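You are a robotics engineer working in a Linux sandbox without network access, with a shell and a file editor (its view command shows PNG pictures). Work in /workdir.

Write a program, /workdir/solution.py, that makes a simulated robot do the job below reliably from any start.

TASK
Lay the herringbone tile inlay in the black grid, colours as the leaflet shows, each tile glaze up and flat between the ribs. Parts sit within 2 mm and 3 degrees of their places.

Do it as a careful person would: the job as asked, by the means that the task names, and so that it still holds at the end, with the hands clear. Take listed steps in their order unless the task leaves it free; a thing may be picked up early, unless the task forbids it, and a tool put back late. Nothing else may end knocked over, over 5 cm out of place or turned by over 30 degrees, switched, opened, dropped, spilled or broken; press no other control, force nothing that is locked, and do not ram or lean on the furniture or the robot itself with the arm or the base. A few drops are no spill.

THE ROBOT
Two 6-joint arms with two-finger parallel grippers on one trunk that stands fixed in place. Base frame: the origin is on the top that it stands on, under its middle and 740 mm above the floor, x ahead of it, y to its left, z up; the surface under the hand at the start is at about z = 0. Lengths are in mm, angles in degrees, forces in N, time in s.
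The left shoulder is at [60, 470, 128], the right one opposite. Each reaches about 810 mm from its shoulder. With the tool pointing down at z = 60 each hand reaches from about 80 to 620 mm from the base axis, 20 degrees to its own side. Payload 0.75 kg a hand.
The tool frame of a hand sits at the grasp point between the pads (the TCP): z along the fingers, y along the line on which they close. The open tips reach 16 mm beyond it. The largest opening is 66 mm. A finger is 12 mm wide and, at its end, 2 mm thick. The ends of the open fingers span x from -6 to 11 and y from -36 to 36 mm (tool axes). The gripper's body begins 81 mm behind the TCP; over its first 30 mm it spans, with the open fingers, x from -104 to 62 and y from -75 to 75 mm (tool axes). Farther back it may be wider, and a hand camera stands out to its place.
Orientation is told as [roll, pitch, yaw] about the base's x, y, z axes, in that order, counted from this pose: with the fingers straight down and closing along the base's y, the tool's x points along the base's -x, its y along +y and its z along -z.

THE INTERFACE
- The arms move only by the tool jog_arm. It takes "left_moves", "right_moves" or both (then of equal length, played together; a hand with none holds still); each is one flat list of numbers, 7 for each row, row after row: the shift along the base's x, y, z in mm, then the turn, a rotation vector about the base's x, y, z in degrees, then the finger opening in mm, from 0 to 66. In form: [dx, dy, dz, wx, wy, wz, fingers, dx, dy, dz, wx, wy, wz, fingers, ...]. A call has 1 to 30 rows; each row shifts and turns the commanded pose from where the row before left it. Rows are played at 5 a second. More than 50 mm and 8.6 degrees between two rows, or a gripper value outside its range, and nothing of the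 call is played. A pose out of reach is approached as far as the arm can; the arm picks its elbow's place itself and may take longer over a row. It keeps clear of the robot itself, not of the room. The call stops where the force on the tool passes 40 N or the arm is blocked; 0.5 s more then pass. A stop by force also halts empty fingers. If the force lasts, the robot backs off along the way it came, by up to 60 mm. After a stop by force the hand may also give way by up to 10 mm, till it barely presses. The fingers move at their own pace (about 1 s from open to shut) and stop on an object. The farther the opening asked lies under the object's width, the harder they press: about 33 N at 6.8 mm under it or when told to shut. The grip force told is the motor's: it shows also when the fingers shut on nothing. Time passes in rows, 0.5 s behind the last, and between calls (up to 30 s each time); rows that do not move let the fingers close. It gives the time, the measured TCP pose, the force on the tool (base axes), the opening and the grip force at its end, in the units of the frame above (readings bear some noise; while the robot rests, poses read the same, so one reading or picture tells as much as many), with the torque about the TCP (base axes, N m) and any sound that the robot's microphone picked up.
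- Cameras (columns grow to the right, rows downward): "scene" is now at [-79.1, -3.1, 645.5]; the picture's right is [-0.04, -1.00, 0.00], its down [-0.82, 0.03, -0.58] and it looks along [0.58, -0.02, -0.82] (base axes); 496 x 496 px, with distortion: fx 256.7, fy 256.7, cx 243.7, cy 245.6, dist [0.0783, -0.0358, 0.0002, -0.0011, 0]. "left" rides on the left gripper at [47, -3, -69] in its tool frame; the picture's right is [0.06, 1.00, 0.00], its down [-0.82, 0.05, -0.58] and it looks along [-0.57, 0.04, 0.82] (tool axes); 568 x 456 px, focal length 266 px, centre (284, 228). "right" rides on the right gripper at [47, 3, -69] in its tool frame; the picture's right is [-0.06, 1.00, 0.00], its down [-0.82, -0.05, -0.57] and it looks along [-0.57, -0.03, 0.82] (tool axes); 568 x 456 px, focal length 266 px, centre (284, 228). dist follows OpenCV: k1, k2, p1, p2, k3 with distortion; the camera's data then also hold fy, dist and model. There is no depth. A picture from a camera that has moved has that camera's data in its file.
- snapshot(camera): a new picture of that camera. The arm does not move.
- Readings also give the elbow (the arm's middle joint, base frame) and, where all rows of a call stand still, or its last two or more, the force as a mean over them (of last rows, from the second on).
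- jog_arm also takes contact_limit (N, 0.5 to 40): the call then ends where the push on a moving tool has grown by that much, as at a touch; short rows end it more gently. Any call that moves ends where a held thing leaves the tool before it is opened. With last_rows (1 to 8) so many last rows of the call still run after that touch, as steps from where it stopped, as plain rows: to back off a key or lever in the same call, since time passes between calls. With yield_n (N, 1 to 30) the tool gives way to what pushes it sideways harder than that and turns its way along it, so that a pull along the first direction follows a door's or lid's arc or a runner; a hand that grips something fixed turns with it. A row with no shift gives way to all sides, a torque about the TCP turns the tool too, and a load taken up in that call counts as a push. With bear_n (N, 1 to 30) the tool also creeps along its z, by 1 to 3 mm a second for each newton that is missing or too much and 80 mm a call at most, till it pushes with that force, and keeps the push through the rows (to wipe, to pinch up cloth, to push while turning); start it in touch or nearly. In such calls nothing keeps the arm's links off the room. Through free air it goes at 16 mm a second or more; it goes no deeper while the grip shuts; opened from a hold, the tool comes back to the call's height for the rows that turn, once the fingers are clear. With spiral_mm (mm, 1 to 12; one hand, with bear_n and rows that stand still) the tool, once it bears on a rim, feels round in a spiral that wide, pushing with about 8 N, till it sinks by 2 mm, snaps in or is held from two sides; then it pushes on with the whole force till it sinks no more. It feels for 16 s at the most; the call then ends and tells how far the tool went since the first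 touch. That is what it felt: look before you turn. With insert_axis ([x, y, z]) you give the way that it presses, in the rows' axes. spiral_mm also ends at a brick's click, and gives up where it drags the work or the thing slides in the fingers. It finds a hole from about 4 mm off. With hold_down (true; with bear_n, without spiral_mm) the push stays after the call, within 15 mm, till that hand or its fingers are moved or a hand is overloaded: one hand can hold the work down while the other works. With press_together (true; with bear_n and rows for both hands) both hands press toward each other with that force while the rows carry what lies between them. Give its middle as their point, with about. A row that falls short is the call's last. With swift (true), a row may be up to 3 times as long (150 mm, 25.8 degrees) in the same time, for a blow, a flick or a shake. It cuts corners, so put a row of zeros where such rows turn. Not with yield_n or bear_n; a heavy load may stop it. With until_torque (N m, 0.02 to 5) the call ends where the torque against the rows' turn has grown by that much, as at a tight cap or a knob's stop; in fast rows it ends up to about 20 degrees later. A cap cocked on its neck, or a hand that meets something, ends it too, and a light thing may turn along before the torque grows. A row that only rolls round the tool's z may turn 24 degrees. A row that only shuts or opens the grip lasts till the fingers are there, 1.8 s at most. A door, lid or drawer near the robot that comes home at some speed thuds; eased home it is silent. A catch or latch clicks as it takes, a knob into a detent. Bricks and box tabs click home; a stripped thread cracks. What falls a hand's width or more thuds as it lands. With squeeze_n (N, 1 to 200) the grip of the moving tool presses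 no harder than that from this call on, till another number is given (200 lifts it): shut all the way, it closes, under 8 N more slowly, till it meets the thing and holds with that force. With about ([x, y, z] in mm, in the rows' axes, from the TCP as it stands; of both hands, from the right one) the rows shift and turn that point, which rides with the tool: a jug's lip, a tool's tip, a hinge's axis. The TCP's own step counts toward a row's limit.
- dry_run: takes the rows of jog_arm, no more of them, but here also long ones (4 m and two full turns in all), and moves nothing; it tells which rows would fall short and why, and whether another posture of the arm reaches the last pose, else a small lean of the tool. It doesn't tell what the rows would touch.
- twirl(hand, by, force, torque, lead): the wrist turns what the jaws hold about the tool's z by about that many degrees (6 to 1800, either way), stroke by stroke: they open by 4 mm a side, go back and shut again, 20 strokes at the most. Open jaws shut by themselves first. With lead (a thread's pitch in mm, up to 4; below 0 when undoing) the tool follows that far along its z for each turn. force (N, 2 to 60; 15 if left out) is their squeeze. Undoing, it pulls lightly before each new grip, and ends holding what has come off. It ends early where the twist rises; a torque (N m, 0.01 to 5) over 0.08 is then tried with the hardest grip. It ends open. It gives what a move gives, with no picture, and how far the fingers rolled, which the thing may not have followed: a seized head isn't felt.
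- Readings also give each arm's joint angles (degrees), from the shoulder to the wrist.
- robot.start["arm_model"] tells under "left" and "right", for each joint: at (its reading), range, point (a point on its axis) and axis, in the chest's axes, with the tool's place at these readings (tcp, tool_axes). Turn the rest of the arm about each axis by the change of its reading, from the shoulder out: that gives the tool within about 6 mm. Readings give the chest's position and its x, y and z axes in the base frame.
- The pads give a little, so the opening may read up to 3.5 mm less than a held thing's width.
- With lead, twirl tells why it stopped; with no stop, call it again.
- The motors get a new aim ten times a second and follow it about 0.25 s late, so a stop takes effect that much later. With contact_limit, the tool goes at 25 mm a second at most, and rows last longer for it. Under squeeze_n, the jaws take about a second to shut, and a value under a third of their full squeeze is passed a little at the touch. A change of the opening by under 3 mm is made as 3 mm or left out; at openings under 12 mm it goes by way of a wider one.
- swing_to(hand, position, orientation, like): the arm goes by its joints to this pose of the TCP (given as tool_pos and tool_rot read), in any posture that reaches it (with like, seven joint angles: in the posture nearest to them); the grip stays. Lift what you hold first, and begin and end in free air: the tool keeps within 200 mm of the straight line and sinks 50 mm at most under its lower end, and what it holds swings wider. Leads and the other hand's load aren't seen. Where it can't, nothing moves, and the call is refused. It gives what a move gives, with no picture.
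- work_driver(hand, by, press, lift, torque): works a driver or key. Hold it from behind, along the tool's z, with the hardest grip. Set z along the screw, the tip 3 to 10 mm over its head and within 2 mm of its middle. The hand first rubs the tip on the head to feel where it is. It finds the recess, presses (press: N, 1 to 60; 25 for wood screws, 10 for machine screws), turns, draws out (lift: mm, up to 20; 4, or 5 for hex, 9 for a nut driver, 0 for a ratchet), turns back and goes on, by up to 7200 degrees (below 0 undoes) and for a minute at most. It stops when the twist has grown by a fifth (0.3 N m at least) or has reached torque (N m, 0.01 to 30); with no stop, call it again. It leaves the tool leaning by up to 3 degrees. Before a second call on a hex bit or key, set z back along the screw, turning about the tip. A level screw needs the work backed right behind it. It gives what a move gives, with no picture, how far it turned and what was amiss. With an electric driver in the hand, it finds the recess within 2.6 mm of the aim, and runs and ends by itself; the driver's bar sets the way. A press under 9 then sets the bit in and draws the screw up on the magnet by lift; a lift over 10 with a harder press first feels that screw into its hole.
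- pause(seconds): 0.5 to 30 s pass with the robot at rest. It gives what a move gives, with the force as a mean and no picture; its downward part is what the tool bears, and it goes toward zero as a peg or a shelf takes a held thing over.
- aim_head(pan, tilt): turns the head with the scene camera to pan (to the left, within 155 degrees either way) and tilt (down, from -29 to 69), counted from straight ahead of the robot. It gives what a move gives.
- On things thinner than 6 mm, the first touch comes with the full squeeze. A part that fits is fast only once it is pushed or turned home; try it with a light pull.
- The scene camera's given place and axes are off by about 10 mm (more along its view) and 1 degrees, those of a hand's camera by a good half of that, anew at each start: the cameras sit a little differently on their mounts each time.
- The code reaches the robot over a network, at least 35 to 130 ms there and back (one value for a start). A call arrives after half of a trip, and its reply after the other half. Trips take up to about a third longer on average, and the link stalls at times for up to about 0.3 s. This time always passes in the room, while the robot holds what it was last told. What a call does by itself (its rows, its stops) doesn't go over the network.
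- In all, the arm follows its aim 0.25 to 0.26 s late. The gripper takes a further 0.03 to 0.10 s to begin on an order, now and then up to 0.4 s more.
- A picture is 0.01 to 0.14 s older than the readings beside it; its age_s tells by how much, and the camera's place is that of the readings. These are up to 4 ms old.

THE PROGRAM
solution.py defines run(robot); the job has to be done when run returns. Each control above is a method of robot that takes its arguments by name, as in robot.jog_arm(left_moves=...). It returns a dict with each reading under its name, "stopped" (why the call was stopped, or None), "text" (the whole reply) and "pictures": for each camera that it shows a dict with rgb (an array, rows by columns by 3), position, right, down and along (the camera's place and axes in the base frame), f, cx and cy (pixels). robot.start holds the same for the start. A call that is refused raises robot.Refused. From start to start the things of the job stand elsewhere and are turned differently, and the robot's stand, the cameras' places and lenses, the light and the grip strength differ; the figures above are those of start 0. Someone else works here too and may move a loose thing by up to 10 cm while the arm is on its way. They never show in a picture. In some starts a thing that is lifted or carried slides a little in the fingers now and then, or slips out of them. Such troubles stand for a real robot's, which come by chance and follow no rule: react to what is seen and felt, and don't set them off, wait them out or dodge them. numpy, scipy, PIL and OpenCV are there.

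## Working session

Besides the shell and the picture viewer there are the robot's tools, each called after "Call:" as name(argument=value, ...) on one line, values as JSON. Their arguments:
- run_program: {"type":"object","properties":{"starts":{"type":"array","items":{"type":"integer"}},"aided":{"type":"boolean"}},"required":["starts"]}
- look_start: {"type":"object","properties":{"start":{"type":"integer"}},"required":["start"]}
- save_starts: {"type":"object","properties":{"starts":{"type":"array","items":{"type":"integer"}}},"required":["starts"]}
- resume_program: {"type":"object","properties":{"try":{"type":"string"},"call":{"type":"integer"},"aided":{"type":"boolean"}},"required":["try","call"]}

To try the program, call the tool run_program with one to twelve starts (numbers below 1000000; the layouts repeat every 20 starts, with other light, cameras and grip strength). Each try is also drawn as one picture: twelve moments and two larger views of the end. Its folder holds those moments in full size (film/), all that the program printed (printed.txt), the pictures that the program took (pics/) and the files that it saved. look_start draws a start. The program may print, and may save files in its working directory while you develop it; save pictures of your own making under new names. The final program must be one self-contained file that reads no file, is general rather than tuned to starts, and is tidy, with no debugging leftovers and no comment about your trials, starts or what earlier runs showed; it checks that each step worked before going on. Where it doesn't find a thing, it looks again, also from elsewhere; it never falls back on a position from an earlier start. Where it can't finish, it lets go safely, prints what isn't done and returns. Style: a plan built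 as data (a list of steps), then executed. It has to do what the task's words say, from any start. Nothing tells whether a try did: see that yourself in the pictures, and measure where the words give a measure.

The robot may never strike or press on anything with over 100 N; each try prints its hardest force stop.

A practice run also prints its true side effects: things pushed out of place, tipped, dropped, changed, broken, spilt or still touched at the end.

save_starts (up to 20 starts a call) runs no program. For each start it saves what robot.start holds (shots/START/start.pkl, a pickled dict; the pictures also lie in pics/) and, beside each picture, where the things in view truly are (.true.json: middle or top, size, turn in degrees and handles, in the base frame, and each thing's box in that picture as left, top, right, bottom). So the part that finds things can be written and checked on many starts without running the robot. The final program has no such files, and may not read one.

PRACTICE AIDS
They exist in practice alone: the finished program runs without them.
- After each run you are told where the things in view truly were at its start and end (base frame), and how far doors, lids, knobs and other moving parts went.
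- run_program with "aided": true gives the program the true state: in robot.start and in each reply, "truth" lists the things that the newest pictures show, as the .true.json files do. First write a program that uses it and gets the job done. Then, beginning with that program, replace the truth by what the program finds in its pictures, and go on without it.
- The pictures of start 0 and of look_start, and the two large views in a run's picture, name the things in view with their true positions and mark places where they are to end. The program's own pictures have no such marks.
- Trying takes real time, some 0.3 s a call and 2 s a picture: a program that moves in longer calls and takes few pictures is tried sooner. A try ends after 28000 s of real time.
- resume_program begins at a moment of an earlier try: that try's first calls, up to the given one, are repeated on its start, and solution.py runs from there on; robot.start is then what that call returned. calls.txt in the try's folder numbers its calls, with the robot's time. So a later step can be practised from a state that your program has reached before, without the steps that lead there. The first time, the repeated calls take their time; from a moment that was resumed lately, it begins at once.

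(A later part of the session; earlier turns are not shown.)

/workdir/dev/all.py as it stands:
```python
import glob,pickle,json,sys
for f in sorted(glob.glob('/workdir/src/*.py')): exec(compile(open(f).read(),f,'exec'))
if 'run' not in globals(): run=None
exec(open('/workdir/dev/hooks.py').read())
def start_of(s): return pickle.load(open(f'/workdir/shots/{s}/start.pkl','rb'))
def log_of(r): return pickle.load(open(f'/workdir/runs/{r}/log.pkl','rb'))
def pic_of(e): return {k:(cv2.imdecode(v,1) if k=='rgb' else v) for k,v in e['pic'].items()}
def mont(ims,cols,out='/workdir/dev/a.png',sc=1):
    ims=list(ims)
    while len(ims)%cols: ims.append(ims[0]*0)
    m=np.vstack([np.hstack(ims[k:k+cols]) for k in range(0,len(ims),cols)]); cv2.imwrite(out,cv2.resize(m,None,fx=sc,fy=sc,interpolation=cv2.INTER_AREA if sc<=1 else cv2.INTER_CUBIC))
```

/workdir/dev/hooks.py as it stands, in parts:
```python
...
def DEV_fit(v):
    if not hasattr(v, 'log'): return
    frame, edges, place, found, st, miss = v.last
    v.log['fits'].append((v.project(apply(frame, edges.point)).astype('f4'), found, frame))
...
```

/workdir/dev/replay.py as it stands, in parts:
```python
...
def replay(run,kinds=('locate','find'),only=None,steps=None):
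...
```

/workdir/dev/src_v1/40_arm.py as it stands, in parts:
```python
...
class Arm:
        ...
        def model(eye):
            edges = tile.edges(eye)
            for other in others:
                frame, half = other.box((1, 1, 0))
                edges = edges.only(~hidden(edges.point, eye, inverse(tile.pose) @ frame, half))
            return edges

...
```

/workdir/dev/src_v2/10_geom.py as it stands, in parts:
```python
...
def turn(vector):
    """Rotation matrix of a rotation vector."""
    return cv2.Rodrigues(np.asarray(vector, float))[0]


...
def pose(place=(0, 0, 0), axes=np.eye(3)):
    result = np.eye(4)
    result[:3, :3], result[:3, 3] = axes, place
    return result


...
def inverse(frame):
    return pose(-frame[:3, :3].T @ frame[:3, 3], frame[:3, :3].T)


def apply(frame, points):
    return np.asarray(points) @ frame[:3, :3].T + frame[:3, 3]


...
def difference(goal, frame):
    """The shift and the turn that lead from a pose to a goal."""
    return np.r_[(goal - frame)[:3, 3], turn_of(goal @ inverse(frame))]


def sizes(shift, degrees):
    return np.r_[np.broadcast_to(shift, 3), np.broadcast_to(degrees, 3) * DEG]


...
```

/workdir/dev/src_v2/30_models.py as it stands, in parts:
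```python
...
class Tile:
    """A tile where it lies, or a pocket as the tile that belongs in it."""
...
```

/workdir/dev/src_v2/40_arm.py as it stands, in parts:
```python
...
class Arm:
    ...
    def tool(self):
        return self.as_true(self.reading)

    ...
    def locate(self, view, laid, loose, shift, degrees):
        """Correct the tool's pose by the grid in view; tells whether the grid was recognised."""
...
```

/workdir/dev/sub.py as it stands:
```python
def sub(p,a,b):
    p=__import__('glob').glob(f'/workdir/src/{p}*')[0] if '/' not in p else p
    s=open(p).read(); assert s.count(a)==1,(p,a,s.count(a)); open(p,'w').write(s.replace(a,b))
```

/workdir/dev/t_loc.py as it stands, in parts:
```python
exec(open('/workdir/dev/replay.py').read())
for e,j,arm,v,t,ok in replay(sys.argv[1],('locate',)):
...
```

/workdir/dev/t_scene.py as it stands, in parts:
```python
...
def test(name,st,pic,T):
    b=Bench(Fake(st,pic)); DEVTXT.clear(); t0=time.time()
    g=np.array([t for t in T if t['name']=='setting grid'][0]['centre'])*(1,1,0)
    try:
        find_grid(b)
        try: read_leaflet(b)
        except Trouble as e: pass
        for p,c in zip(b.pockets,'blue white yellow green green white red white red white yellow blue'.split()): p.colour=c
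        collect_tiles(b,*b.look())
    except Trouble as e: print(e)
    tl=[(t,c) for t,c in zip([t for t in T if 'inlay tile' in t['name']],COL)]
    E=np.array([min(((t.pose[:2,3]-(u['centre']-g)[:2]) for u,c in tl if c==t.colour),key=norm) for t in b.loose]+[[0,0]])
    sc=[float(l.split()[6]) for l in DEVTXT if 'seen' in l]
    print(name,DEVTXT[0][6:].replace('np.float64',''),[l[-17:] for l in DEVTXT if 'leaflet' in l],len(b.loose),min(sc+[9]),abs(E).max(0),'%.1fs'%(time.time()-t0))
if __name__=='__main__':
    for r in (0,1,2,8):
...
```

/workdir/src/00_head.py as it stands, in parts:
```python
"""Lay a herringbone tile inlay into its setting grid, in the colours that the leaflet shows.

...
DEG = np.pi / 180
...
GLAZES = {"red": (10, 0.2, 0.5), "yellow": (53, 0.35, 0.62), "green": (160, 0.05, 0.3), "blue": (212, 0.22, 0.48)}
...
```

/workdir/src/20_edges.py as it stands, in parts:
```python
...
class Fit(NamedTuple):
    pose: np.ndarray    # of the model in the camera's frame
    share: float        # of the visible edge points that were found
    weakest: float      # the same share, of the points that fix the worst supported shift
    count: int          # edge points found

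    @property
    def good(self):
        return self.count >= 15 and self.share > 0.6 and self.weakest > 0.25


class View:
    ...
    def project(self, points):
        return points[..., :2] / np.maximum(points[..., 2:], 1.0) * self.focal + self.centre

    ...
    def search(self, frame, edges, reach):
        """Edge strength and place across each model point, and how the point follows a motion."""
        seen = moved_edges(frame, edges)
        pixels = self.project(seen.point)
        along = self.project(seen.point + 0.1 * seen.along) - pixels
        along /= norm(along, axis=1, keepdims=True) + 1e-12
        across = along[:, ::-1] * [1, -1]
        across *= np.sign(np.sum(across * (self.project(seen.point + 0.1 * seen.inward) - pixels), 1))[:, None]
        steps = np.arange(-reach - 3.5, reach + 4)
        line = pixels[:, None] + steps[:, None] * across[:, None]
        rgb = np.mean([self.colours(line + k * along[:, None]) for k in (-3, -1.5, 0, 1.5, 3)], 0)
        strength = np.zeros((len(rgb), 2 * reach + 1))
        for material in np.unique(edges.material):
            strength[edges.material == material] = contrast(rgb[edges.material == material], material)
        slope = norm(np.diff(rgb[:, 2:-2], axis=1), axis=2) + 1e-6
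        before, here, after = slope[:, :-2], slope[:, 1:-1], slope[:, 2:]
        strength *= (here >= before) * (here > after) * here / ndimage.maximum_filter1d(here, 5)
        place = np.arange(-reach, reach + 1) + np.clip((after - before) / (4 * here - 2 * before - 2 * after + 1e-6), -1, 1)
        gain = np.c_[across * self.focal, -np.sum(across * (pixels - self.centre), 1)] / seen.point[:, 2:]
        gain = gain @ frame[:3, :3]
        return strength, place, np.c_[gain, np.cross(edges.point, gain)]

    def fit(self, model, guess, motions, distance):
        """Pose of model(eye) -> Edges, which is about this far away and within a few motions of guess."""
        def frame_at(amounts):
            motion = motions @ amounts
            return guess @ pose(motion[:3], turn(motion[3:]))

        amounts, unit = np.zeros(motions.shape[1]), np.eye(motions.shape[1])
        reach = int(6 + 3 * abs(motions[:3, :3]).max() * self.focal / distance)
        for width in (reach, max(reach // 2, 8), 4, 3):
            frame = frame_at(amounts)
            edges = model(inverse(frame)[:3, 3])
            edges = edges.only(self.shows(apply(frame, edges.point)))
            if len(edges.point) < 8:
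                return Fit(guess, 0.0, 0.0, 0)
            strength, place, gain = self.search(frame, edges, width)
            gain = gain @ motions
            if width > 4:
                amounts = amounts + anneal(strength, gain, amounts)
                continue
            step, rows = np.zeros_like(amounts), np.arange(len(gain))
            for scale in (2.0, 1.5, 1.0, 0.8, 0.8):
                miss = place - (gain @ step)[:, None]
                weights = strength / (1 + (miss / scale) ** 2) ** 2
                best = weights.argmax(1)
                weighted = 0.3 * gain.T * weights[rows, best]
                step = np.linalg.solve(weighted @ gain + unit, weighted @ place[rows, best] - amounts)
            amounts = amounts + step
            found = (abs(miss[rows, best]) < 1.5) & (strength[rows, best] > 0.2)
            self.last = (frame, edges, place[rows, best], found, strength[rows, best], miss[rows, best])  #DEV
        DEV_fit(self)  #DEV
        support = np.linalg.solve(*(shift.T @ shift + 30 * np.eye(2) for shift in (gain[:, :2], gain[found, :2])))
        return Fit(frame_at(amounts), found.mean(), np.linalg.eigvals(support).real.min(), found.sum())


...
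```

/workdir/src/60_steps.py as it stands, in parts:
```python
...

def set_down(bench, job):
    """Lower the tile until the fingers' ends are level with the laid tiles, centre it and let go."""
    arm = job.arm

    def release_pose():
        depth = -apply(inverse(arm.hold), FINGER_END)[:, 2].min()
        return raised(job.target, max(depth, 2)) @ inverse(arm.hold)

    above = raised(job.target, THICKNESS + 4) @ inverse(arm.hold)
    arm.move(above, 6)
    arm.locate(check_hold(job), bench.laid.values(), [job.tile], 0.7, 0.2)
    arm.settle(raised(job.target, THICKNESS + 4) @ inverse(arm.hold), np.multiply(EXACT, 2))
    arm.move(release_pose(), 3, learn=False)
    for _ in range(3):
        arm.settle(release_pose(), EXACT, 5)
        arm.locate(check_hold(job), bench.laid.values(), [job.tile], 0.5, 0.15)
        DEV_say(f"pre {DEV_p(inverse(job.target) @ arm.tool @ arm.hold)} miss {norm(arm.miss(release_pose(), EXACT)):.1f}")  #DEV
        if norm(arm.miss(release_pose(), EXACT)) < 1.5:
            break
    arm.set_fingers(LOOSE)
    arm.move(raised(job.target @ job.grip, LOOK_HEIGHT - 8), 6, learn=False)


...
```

View /workdir/dev/a.png

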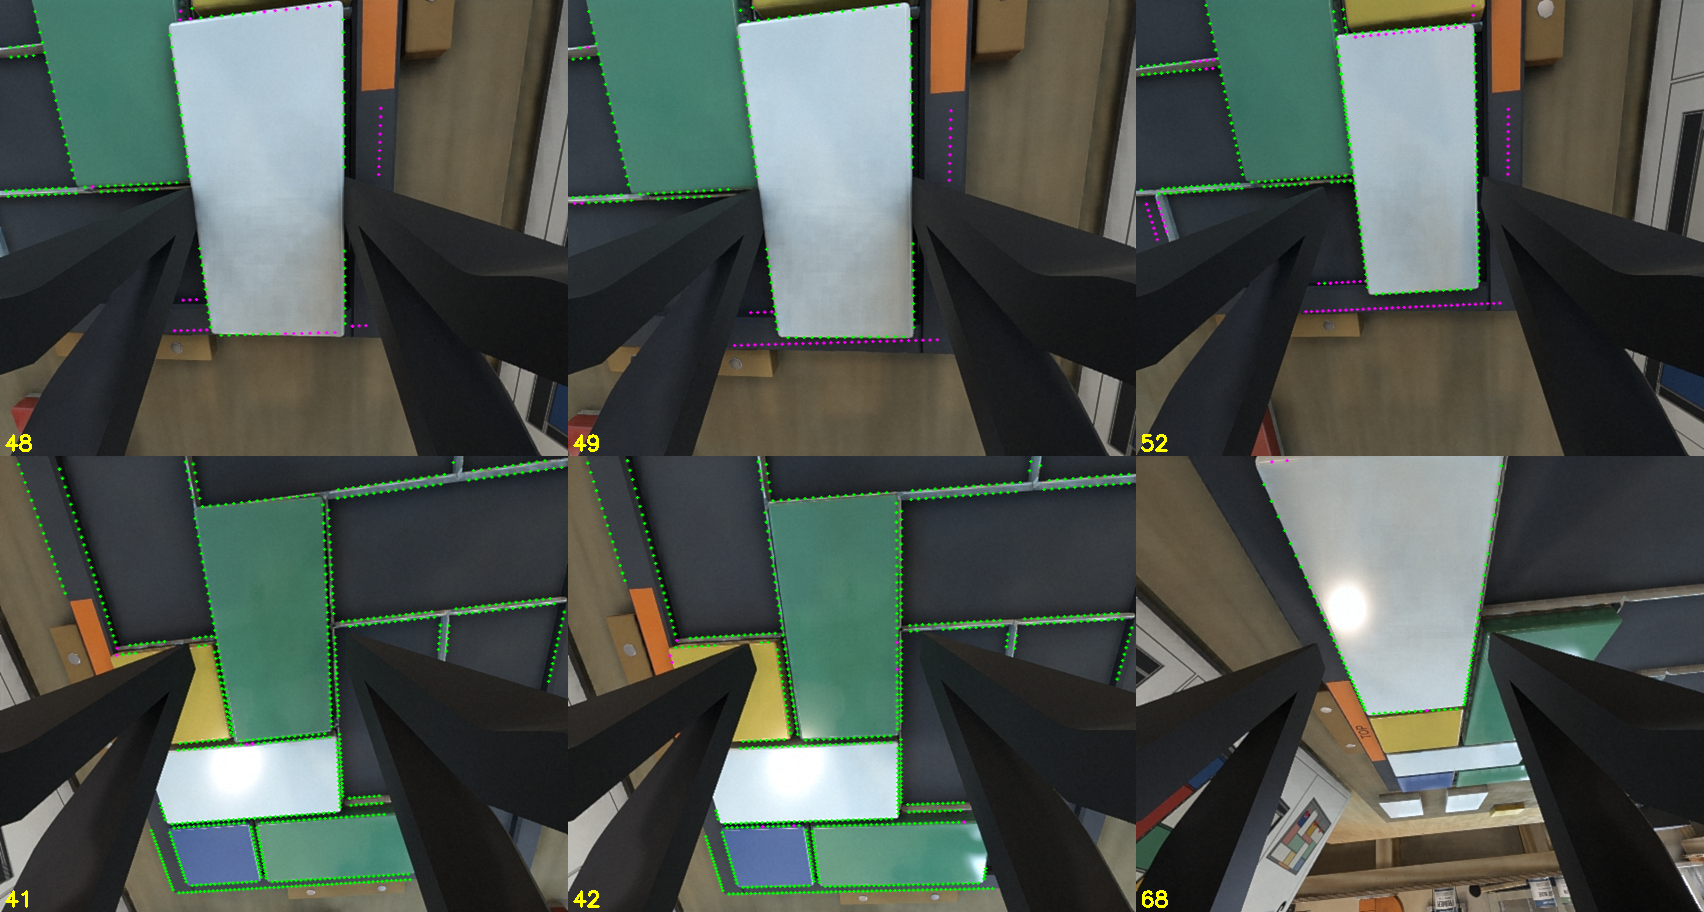

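```bash
cd /workdir && cat > dev/t_seatview.py <<'E'
exec(open('/workdir/dev/replay.py').read())
ims=[]
for a in sys.argv[1:]:
    r,n=a.split(':')
    for e,j,arm,v,t,ok in replay(r,('find',),[int(n)]):
        frame,edges,place,found,st,miss=v.last; px=v.project(apply(frame,edges.point))
        c=(px.max(0)+px.min(0))/2; sc=3; W,H=190,300
        M=np.array([[sc,0,-sc*(c[0]-W/2)],[0,sc,-sc*(c[1]-H/2)]])
        im=cv2.warpAffine(pic_of(e)['rgb'][...,::-1].copy(),M,(W*sc,H*sc),flags=cv2.INTER_CUBIC)
        for p,f in zip(px,found): cv2.circle(im,tuple(np.round((M@np.r_[p,1])*8).astype(int).tolist()),10,(0,255,255) if f else (255,0,255),-1,cv2.LINE_AA,3)
        ims.append(im); print(a,DEVTXT[-1][6:],'st %.2f'%st.mean())
mont(ims,3)
E
python3 dev/t_seatview.py 012_start5:42 012_start2:12 012_start2:37
```

```text
012_start5:42 find long green tile 0.98 0.97 n92 d [0.1 -0.1 1.5 | -0.5 1.7 -0.3] st 0.87
012_start2:12 find square blue tile 1.00 1.00 n60 d [-0.9 0.6 2.2 | 0.0 0.2 0.1] st 0.81
012_start2:37 find long green tile 0.98 0.94 n92 d [-0.0 1.7 1.7 | 1.6 -0.8 0.4] st 0.88
```

View /workdir/dev/a.png

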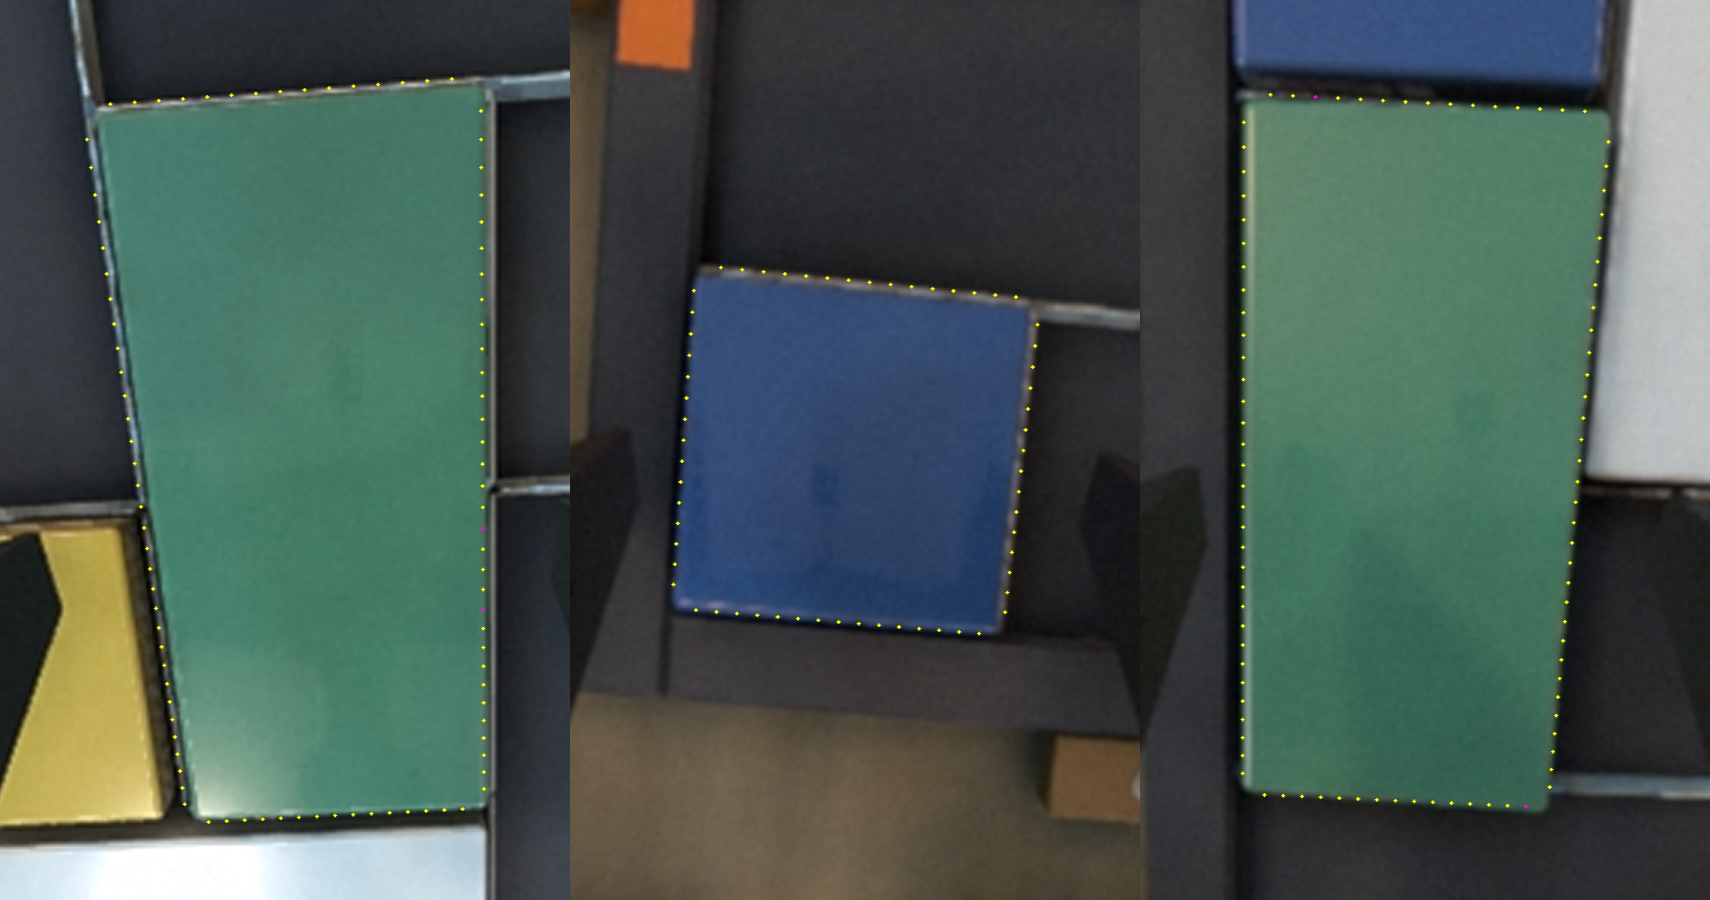

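```bash
cd /workdir && cat > dev/t_seat.py <<'E'
# tile fit benchmark: seat views (seated vs perched), hold repeatability
exec(open('/workdir/dev/replay.py').read())
def truth_of(run,e,j,t,G={}):
    if run not in G: G[run]=next(np.array(u['centre'])*(1,1,0) for x in log_of(run) if x['k']=='view' for u in x['truth'] if u['name']=='setting grid')
    return min((u for u in e['truth'] if 'inlay tile' in u['name']),key=lambda u:norm(u['centre']-G[run]-t.pose[:3,3]))
def bench_seat(runs,verbose=False):
    S=[];P=[];H=[];K=[];bad=[]
    for run in runs:
        last=None
        for e,j,arm,v,t,ok in replay(run,('find',)):
            if not ok: bad.append(f"{run[:3]}.{run[9:]}:{e['n']}"); continue
            if j['step']=='seat':
                if run=='012_start5' and e['n']>46: continue
                u=truth_of(run,e,j,t); d=difference(inverse(j['tile'][2])@t.pose,np.eye(4))/sizes(1,1)
                (S if u['centre'][2]<23.5 else P).append(d)
                if verbose and (u['centre'][2]>23.5 or abs(d[2:5]).max()>1): print(run,e['n'],t,d,u['centre'][2],u['tilt'])
            elif j['step'] in('carry','set_down'):
                h=inverse(arm.tool)@t.pose
                if j['step']=='set_down': H.append(difference(inverse(last)@h,np.eye(4))/sizes(1,1))
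                if verbose and j['step']=='set_down' and abs(H[-1]).max()>0.8: print('hold',run,e['n'],t,H[-1])
                last=h
    S=np.array(S);H=np.array(H)
    print('seated',len(S),'mean',S.mean(0),'sd',S.std(0),'max',abs(S).max(0)); print('hold',len(H),'sd',H.std(0),'max',abs(H).max(0),'bad',bad)
if __name__=='__main__': bench_seat(sys.argv[1:],True)
E
R="011_start1 012_start2 012_start5"; python3 dev/t_seat.py $R | tail -2
python3 - <<'E'
exec(open('dev/sub.py').read())
sub('20','''        slope = norm(np.diff(rgb[:, 2:-2], axis=1), axis=2) + 1e-6
''','''        glazed = np.isin(edges.material, list(GLAZES))
        rgb[glazed] -= 0.9 * rgb[glazed].mean(2, keepdims=True)     # or a bright rib would pass for its edge
        slope = norm(np.diff(rgb[:, 2:-2], axis=1), axis=2) + 1e-6
''')
E
python3 dev/t_seat.py $R
```

```text
seated 34 mean [-0.35 -0.02  0.48  0.16 -0.03  0.03] sd [0.6  0.6  0.78 0.33 0.76 0.18] max [1.76 1.4  2.18 0.81 1.75 0.42]
hold 66 sd [0.09 0.06 0.15 0.27 0.28 0.05] max [0.39 0.24 0.94 1.69 1.29 0.24] bad ['012.2:57', '012.5:68', '012.5:79']
011_start1 71 long green tile [-2.5   0.72  2.75  0.17 -0.89  0.1 ] 23.0 0
012_start2 19 long white tile [0.17 0.01 4.03 0.01 0.03 3.06] 27.0 0
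012_start2 37 long green tile [ 0.18  1.49  1.31  2.39 -0.46  0.46] 25.0 5
012_start2 38 long green tile [-0.9   2.81  1.32  2.54 -0.59  1.04] 25.0 5
012_start2 46 long green tile [ 4.68 -6.31  3.19 -0.12 -0.4   0.07] 27.0 0
012_start2 100 square blue tile [ 0.47  0.04 -1.22 -0.03 -0.32  0.17] 23.0 0
012_start5 41 long green tile [ 0.02 -1.38  1.74 -1.93 -0.33 -1.13] 25.0 5
hold 012_start5 49 long white tile [-0.05 -0.22  0.94  1.69 -1.29  0.13]
hold 012_start5 50 long white tile [ 0.01 -0.12  0.2   1.06  0.08 -0.02]
hold 012_start5 51 long white tile [ 0.14 -0.01  0.26  0.11  1.25 -0.24]
seated 34 mean [-0.12  0.04 -0.28  0.05 -0.13 -0.01] sd [0.53 0.51 0.67 0.23 0.28 0.13] max [2.5  0.9  2.75 0.72 0.89 0.25]
hold 66 sd [0.06 0.05 0.14 0.27 0.28 0.05] max [0.2  0.22 0.94 1.69 1.29 0.24] bad ['012.2:57', '012.5:68', '012.5:79']
```

```bash
cd /workdir && python3 dev/t_seatview.py 012_start5:48 012_start5:49 012_start5:50
```

```text
012_start5:48 find long white tile 0.80 0.44 n63 d [-0.1 -0.0 0.2 | 0.3 0.3 -0.0] st 0.89
012_start5:49 find long white tile 1.00 1.00 n80 d [-0.1 -0.2 0.9 | 1.7 -1.3 0.1] st 0.93
012_start5:50 find long white tile 1.00 1.00 n79 d [0.0 -0.1 0.2 | 1.1 0.1 -0.0] st 0.88
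```

View /workdir/dev/a.png

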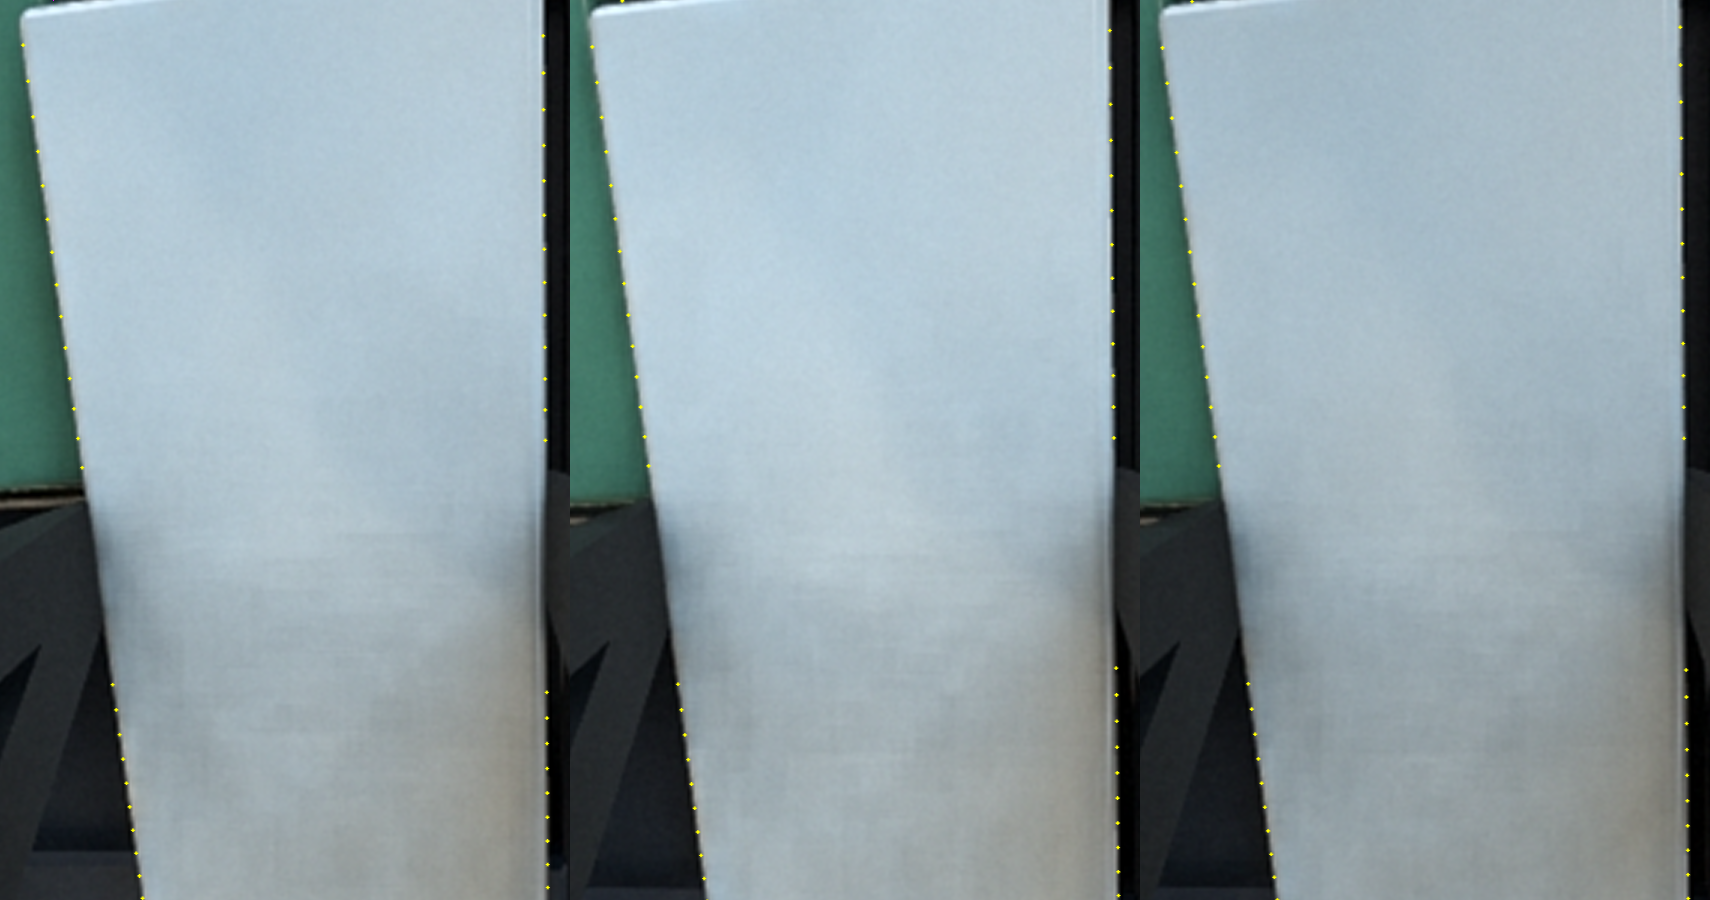

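```bash
cd /workdir && python3 - <<'E'
exec(open('dev/sub.py').read())
sub('20','''    def fit(self, model, guess, motions, distance):
        """Pose of model(eye) -> Edges, which is about this far away and within a few motions of guess."""
''','''    def fit(self, model, guess, motions, distance):
        """Pose of model(eye) -> Edges, which is about this far away and within a few motions of guess."""
        best = self.fit_once(model, guess, motions, distance)
        for wider in (2, 3.5):
            if best.share < 0.95:
                rough = self.fit_once(model, guess, motions * wider, distance)
                other = self.fit_once(model, rough.pose, motions, distance)
                if other.share > best.share + 0.05 and other.count > best.count:
                    best = other
        self.last = best.last; DEV_fit(self)  #DEV
        return best

    def fit_once(self, model, guess, motions, distance):
''')
sub('20','''        DEV_fit(self)  #DEV
        support''','''        support''')
sub('20','''    count: int          # edge points found
''','''    count: int          # edge points found
    last: tuple = None  #DEV
''')
sub('20','''        return Fit(frame_at(amounts), found.mean()''','''        return Fit(frame_at(amounts), found.mean(), np.linalg.eigvals(support).real.min(), found.sum(), self.last)  #DEV
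        return Fit(frame_at(amounts), found.mean()''')
sub('dev/hooks.py',"    if not hasattr(v, 'log'): return\n    frame,","    if not hasattr(v, 'log') or not v.last: return\n    frame,")
E
cat > dev/t_loc2.py <<'E'
# robustness of locate against wrong guesses: t_loc2.py sigma steps runs...
exec(open('/workdir/dev/replay.py').read())
from multiprocessing import Pool
cv2.setNumThreads(1)
sig=float(sys.argv[1]); steps=sys.argv[2].split(',')
def one(run):
    rng=np.random.default_rng(1); out=[]
    for e,j,arm,v,t,ok in replay(run,('locate',),steps=steps):
        A=[Tile(*t) for t in j['a']]; held=j['step']!='seat'; hold=inverse(j['tool'])@j['b'][0][2]; R=[]
        base=arm.offset.copy(); R.append((v.result.share,ok,arm.offset,v.result))
        for k in range(6):
            arm.offset=pose(base[:3,3]+rng.normal(0,sig,3),turn(rng.normal(0,.6*DEG,3))@base[:3,:3])
            B=[Tile(*j['b'][0][:2],arm.tool@hold if held else j['b'][0][2])]
            ok=arm.locate(v,A,B,3,0.7); R.append((v.result.share,ok,arm.offset,v.result))
        ref=max(R,key=lambda r:r[0]); err=[norm((r[2]-ref[2])[:3,3]) if r[1] else -1 for r in R]
        out.append(err[1:])
        if max(err)>1.2 or min(err)<0 or ref[0]<0.85: print(run,e['n'],len(A),'ref %.2f n%d'%(ref[0],ref[3].count),' '.join('%.1f(%.2f,%.2f)'%(x,r[0],r[3].weakest) for x,r in zip(err,R) if x>1.2 or x<0),flush=True)
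    return out
t0=time.time()
E=np.concatenate(Pool(2).map(one,sys.argv[3:])).ravel()
print(len(E),'rejected',(E<0).sum(),'wrong',(E>1.2).sum(),'median',np.median(E),'%.0fs'%(time.time()-t0))
E
export OMP_NUM_THREADS=1; python3 dev/t_loc2.py 4 carry 011_start1 012_start2 012_start5
```

```text
011_start1 30 3 ref 0.93 n220 1.2(0.81,0.63)
012_start2 52 5 ref 0.99 n167 2.3(0.96,0.97)
012_start2 76 8 ref 0.84 n176 
012_start2 83 9 ref 0.78 n93 2.1(0.72,0.64) 2.3(0.68,0.66) 2.5(0.65,0.64) 2.0(0.75,0.67) 2.7(0.71,0.70)
011_start1 85 6 ref 0.92 n273 1.5(0.82,0.79)
011_start1 92 7 ref 0.91 n162 1.3(0.73,0.57) 1.6(0.66,0.48)
011_start1 99 8 ref 0.93 n207 1.3(0.92,0.90) 1.5(0.87,0.73)
011_start1 106 9 ref 0.69 n95 2.8(0.68,0.57) 6.8(0.62,0.58) 3.4(0.60,0.47) 2.9(0.64,0.55) 2.1(0.63,0.53) -1.0(0.57,0.37)
012_start5 31 3 ref 0.93 n231 1.6(0.75,0.58)
011_start1 111 9 ref 0.80 n321 1.5(0.74,0.54)
216 rejected 1 wrong 18 median 0.1754117996654298 42s
```

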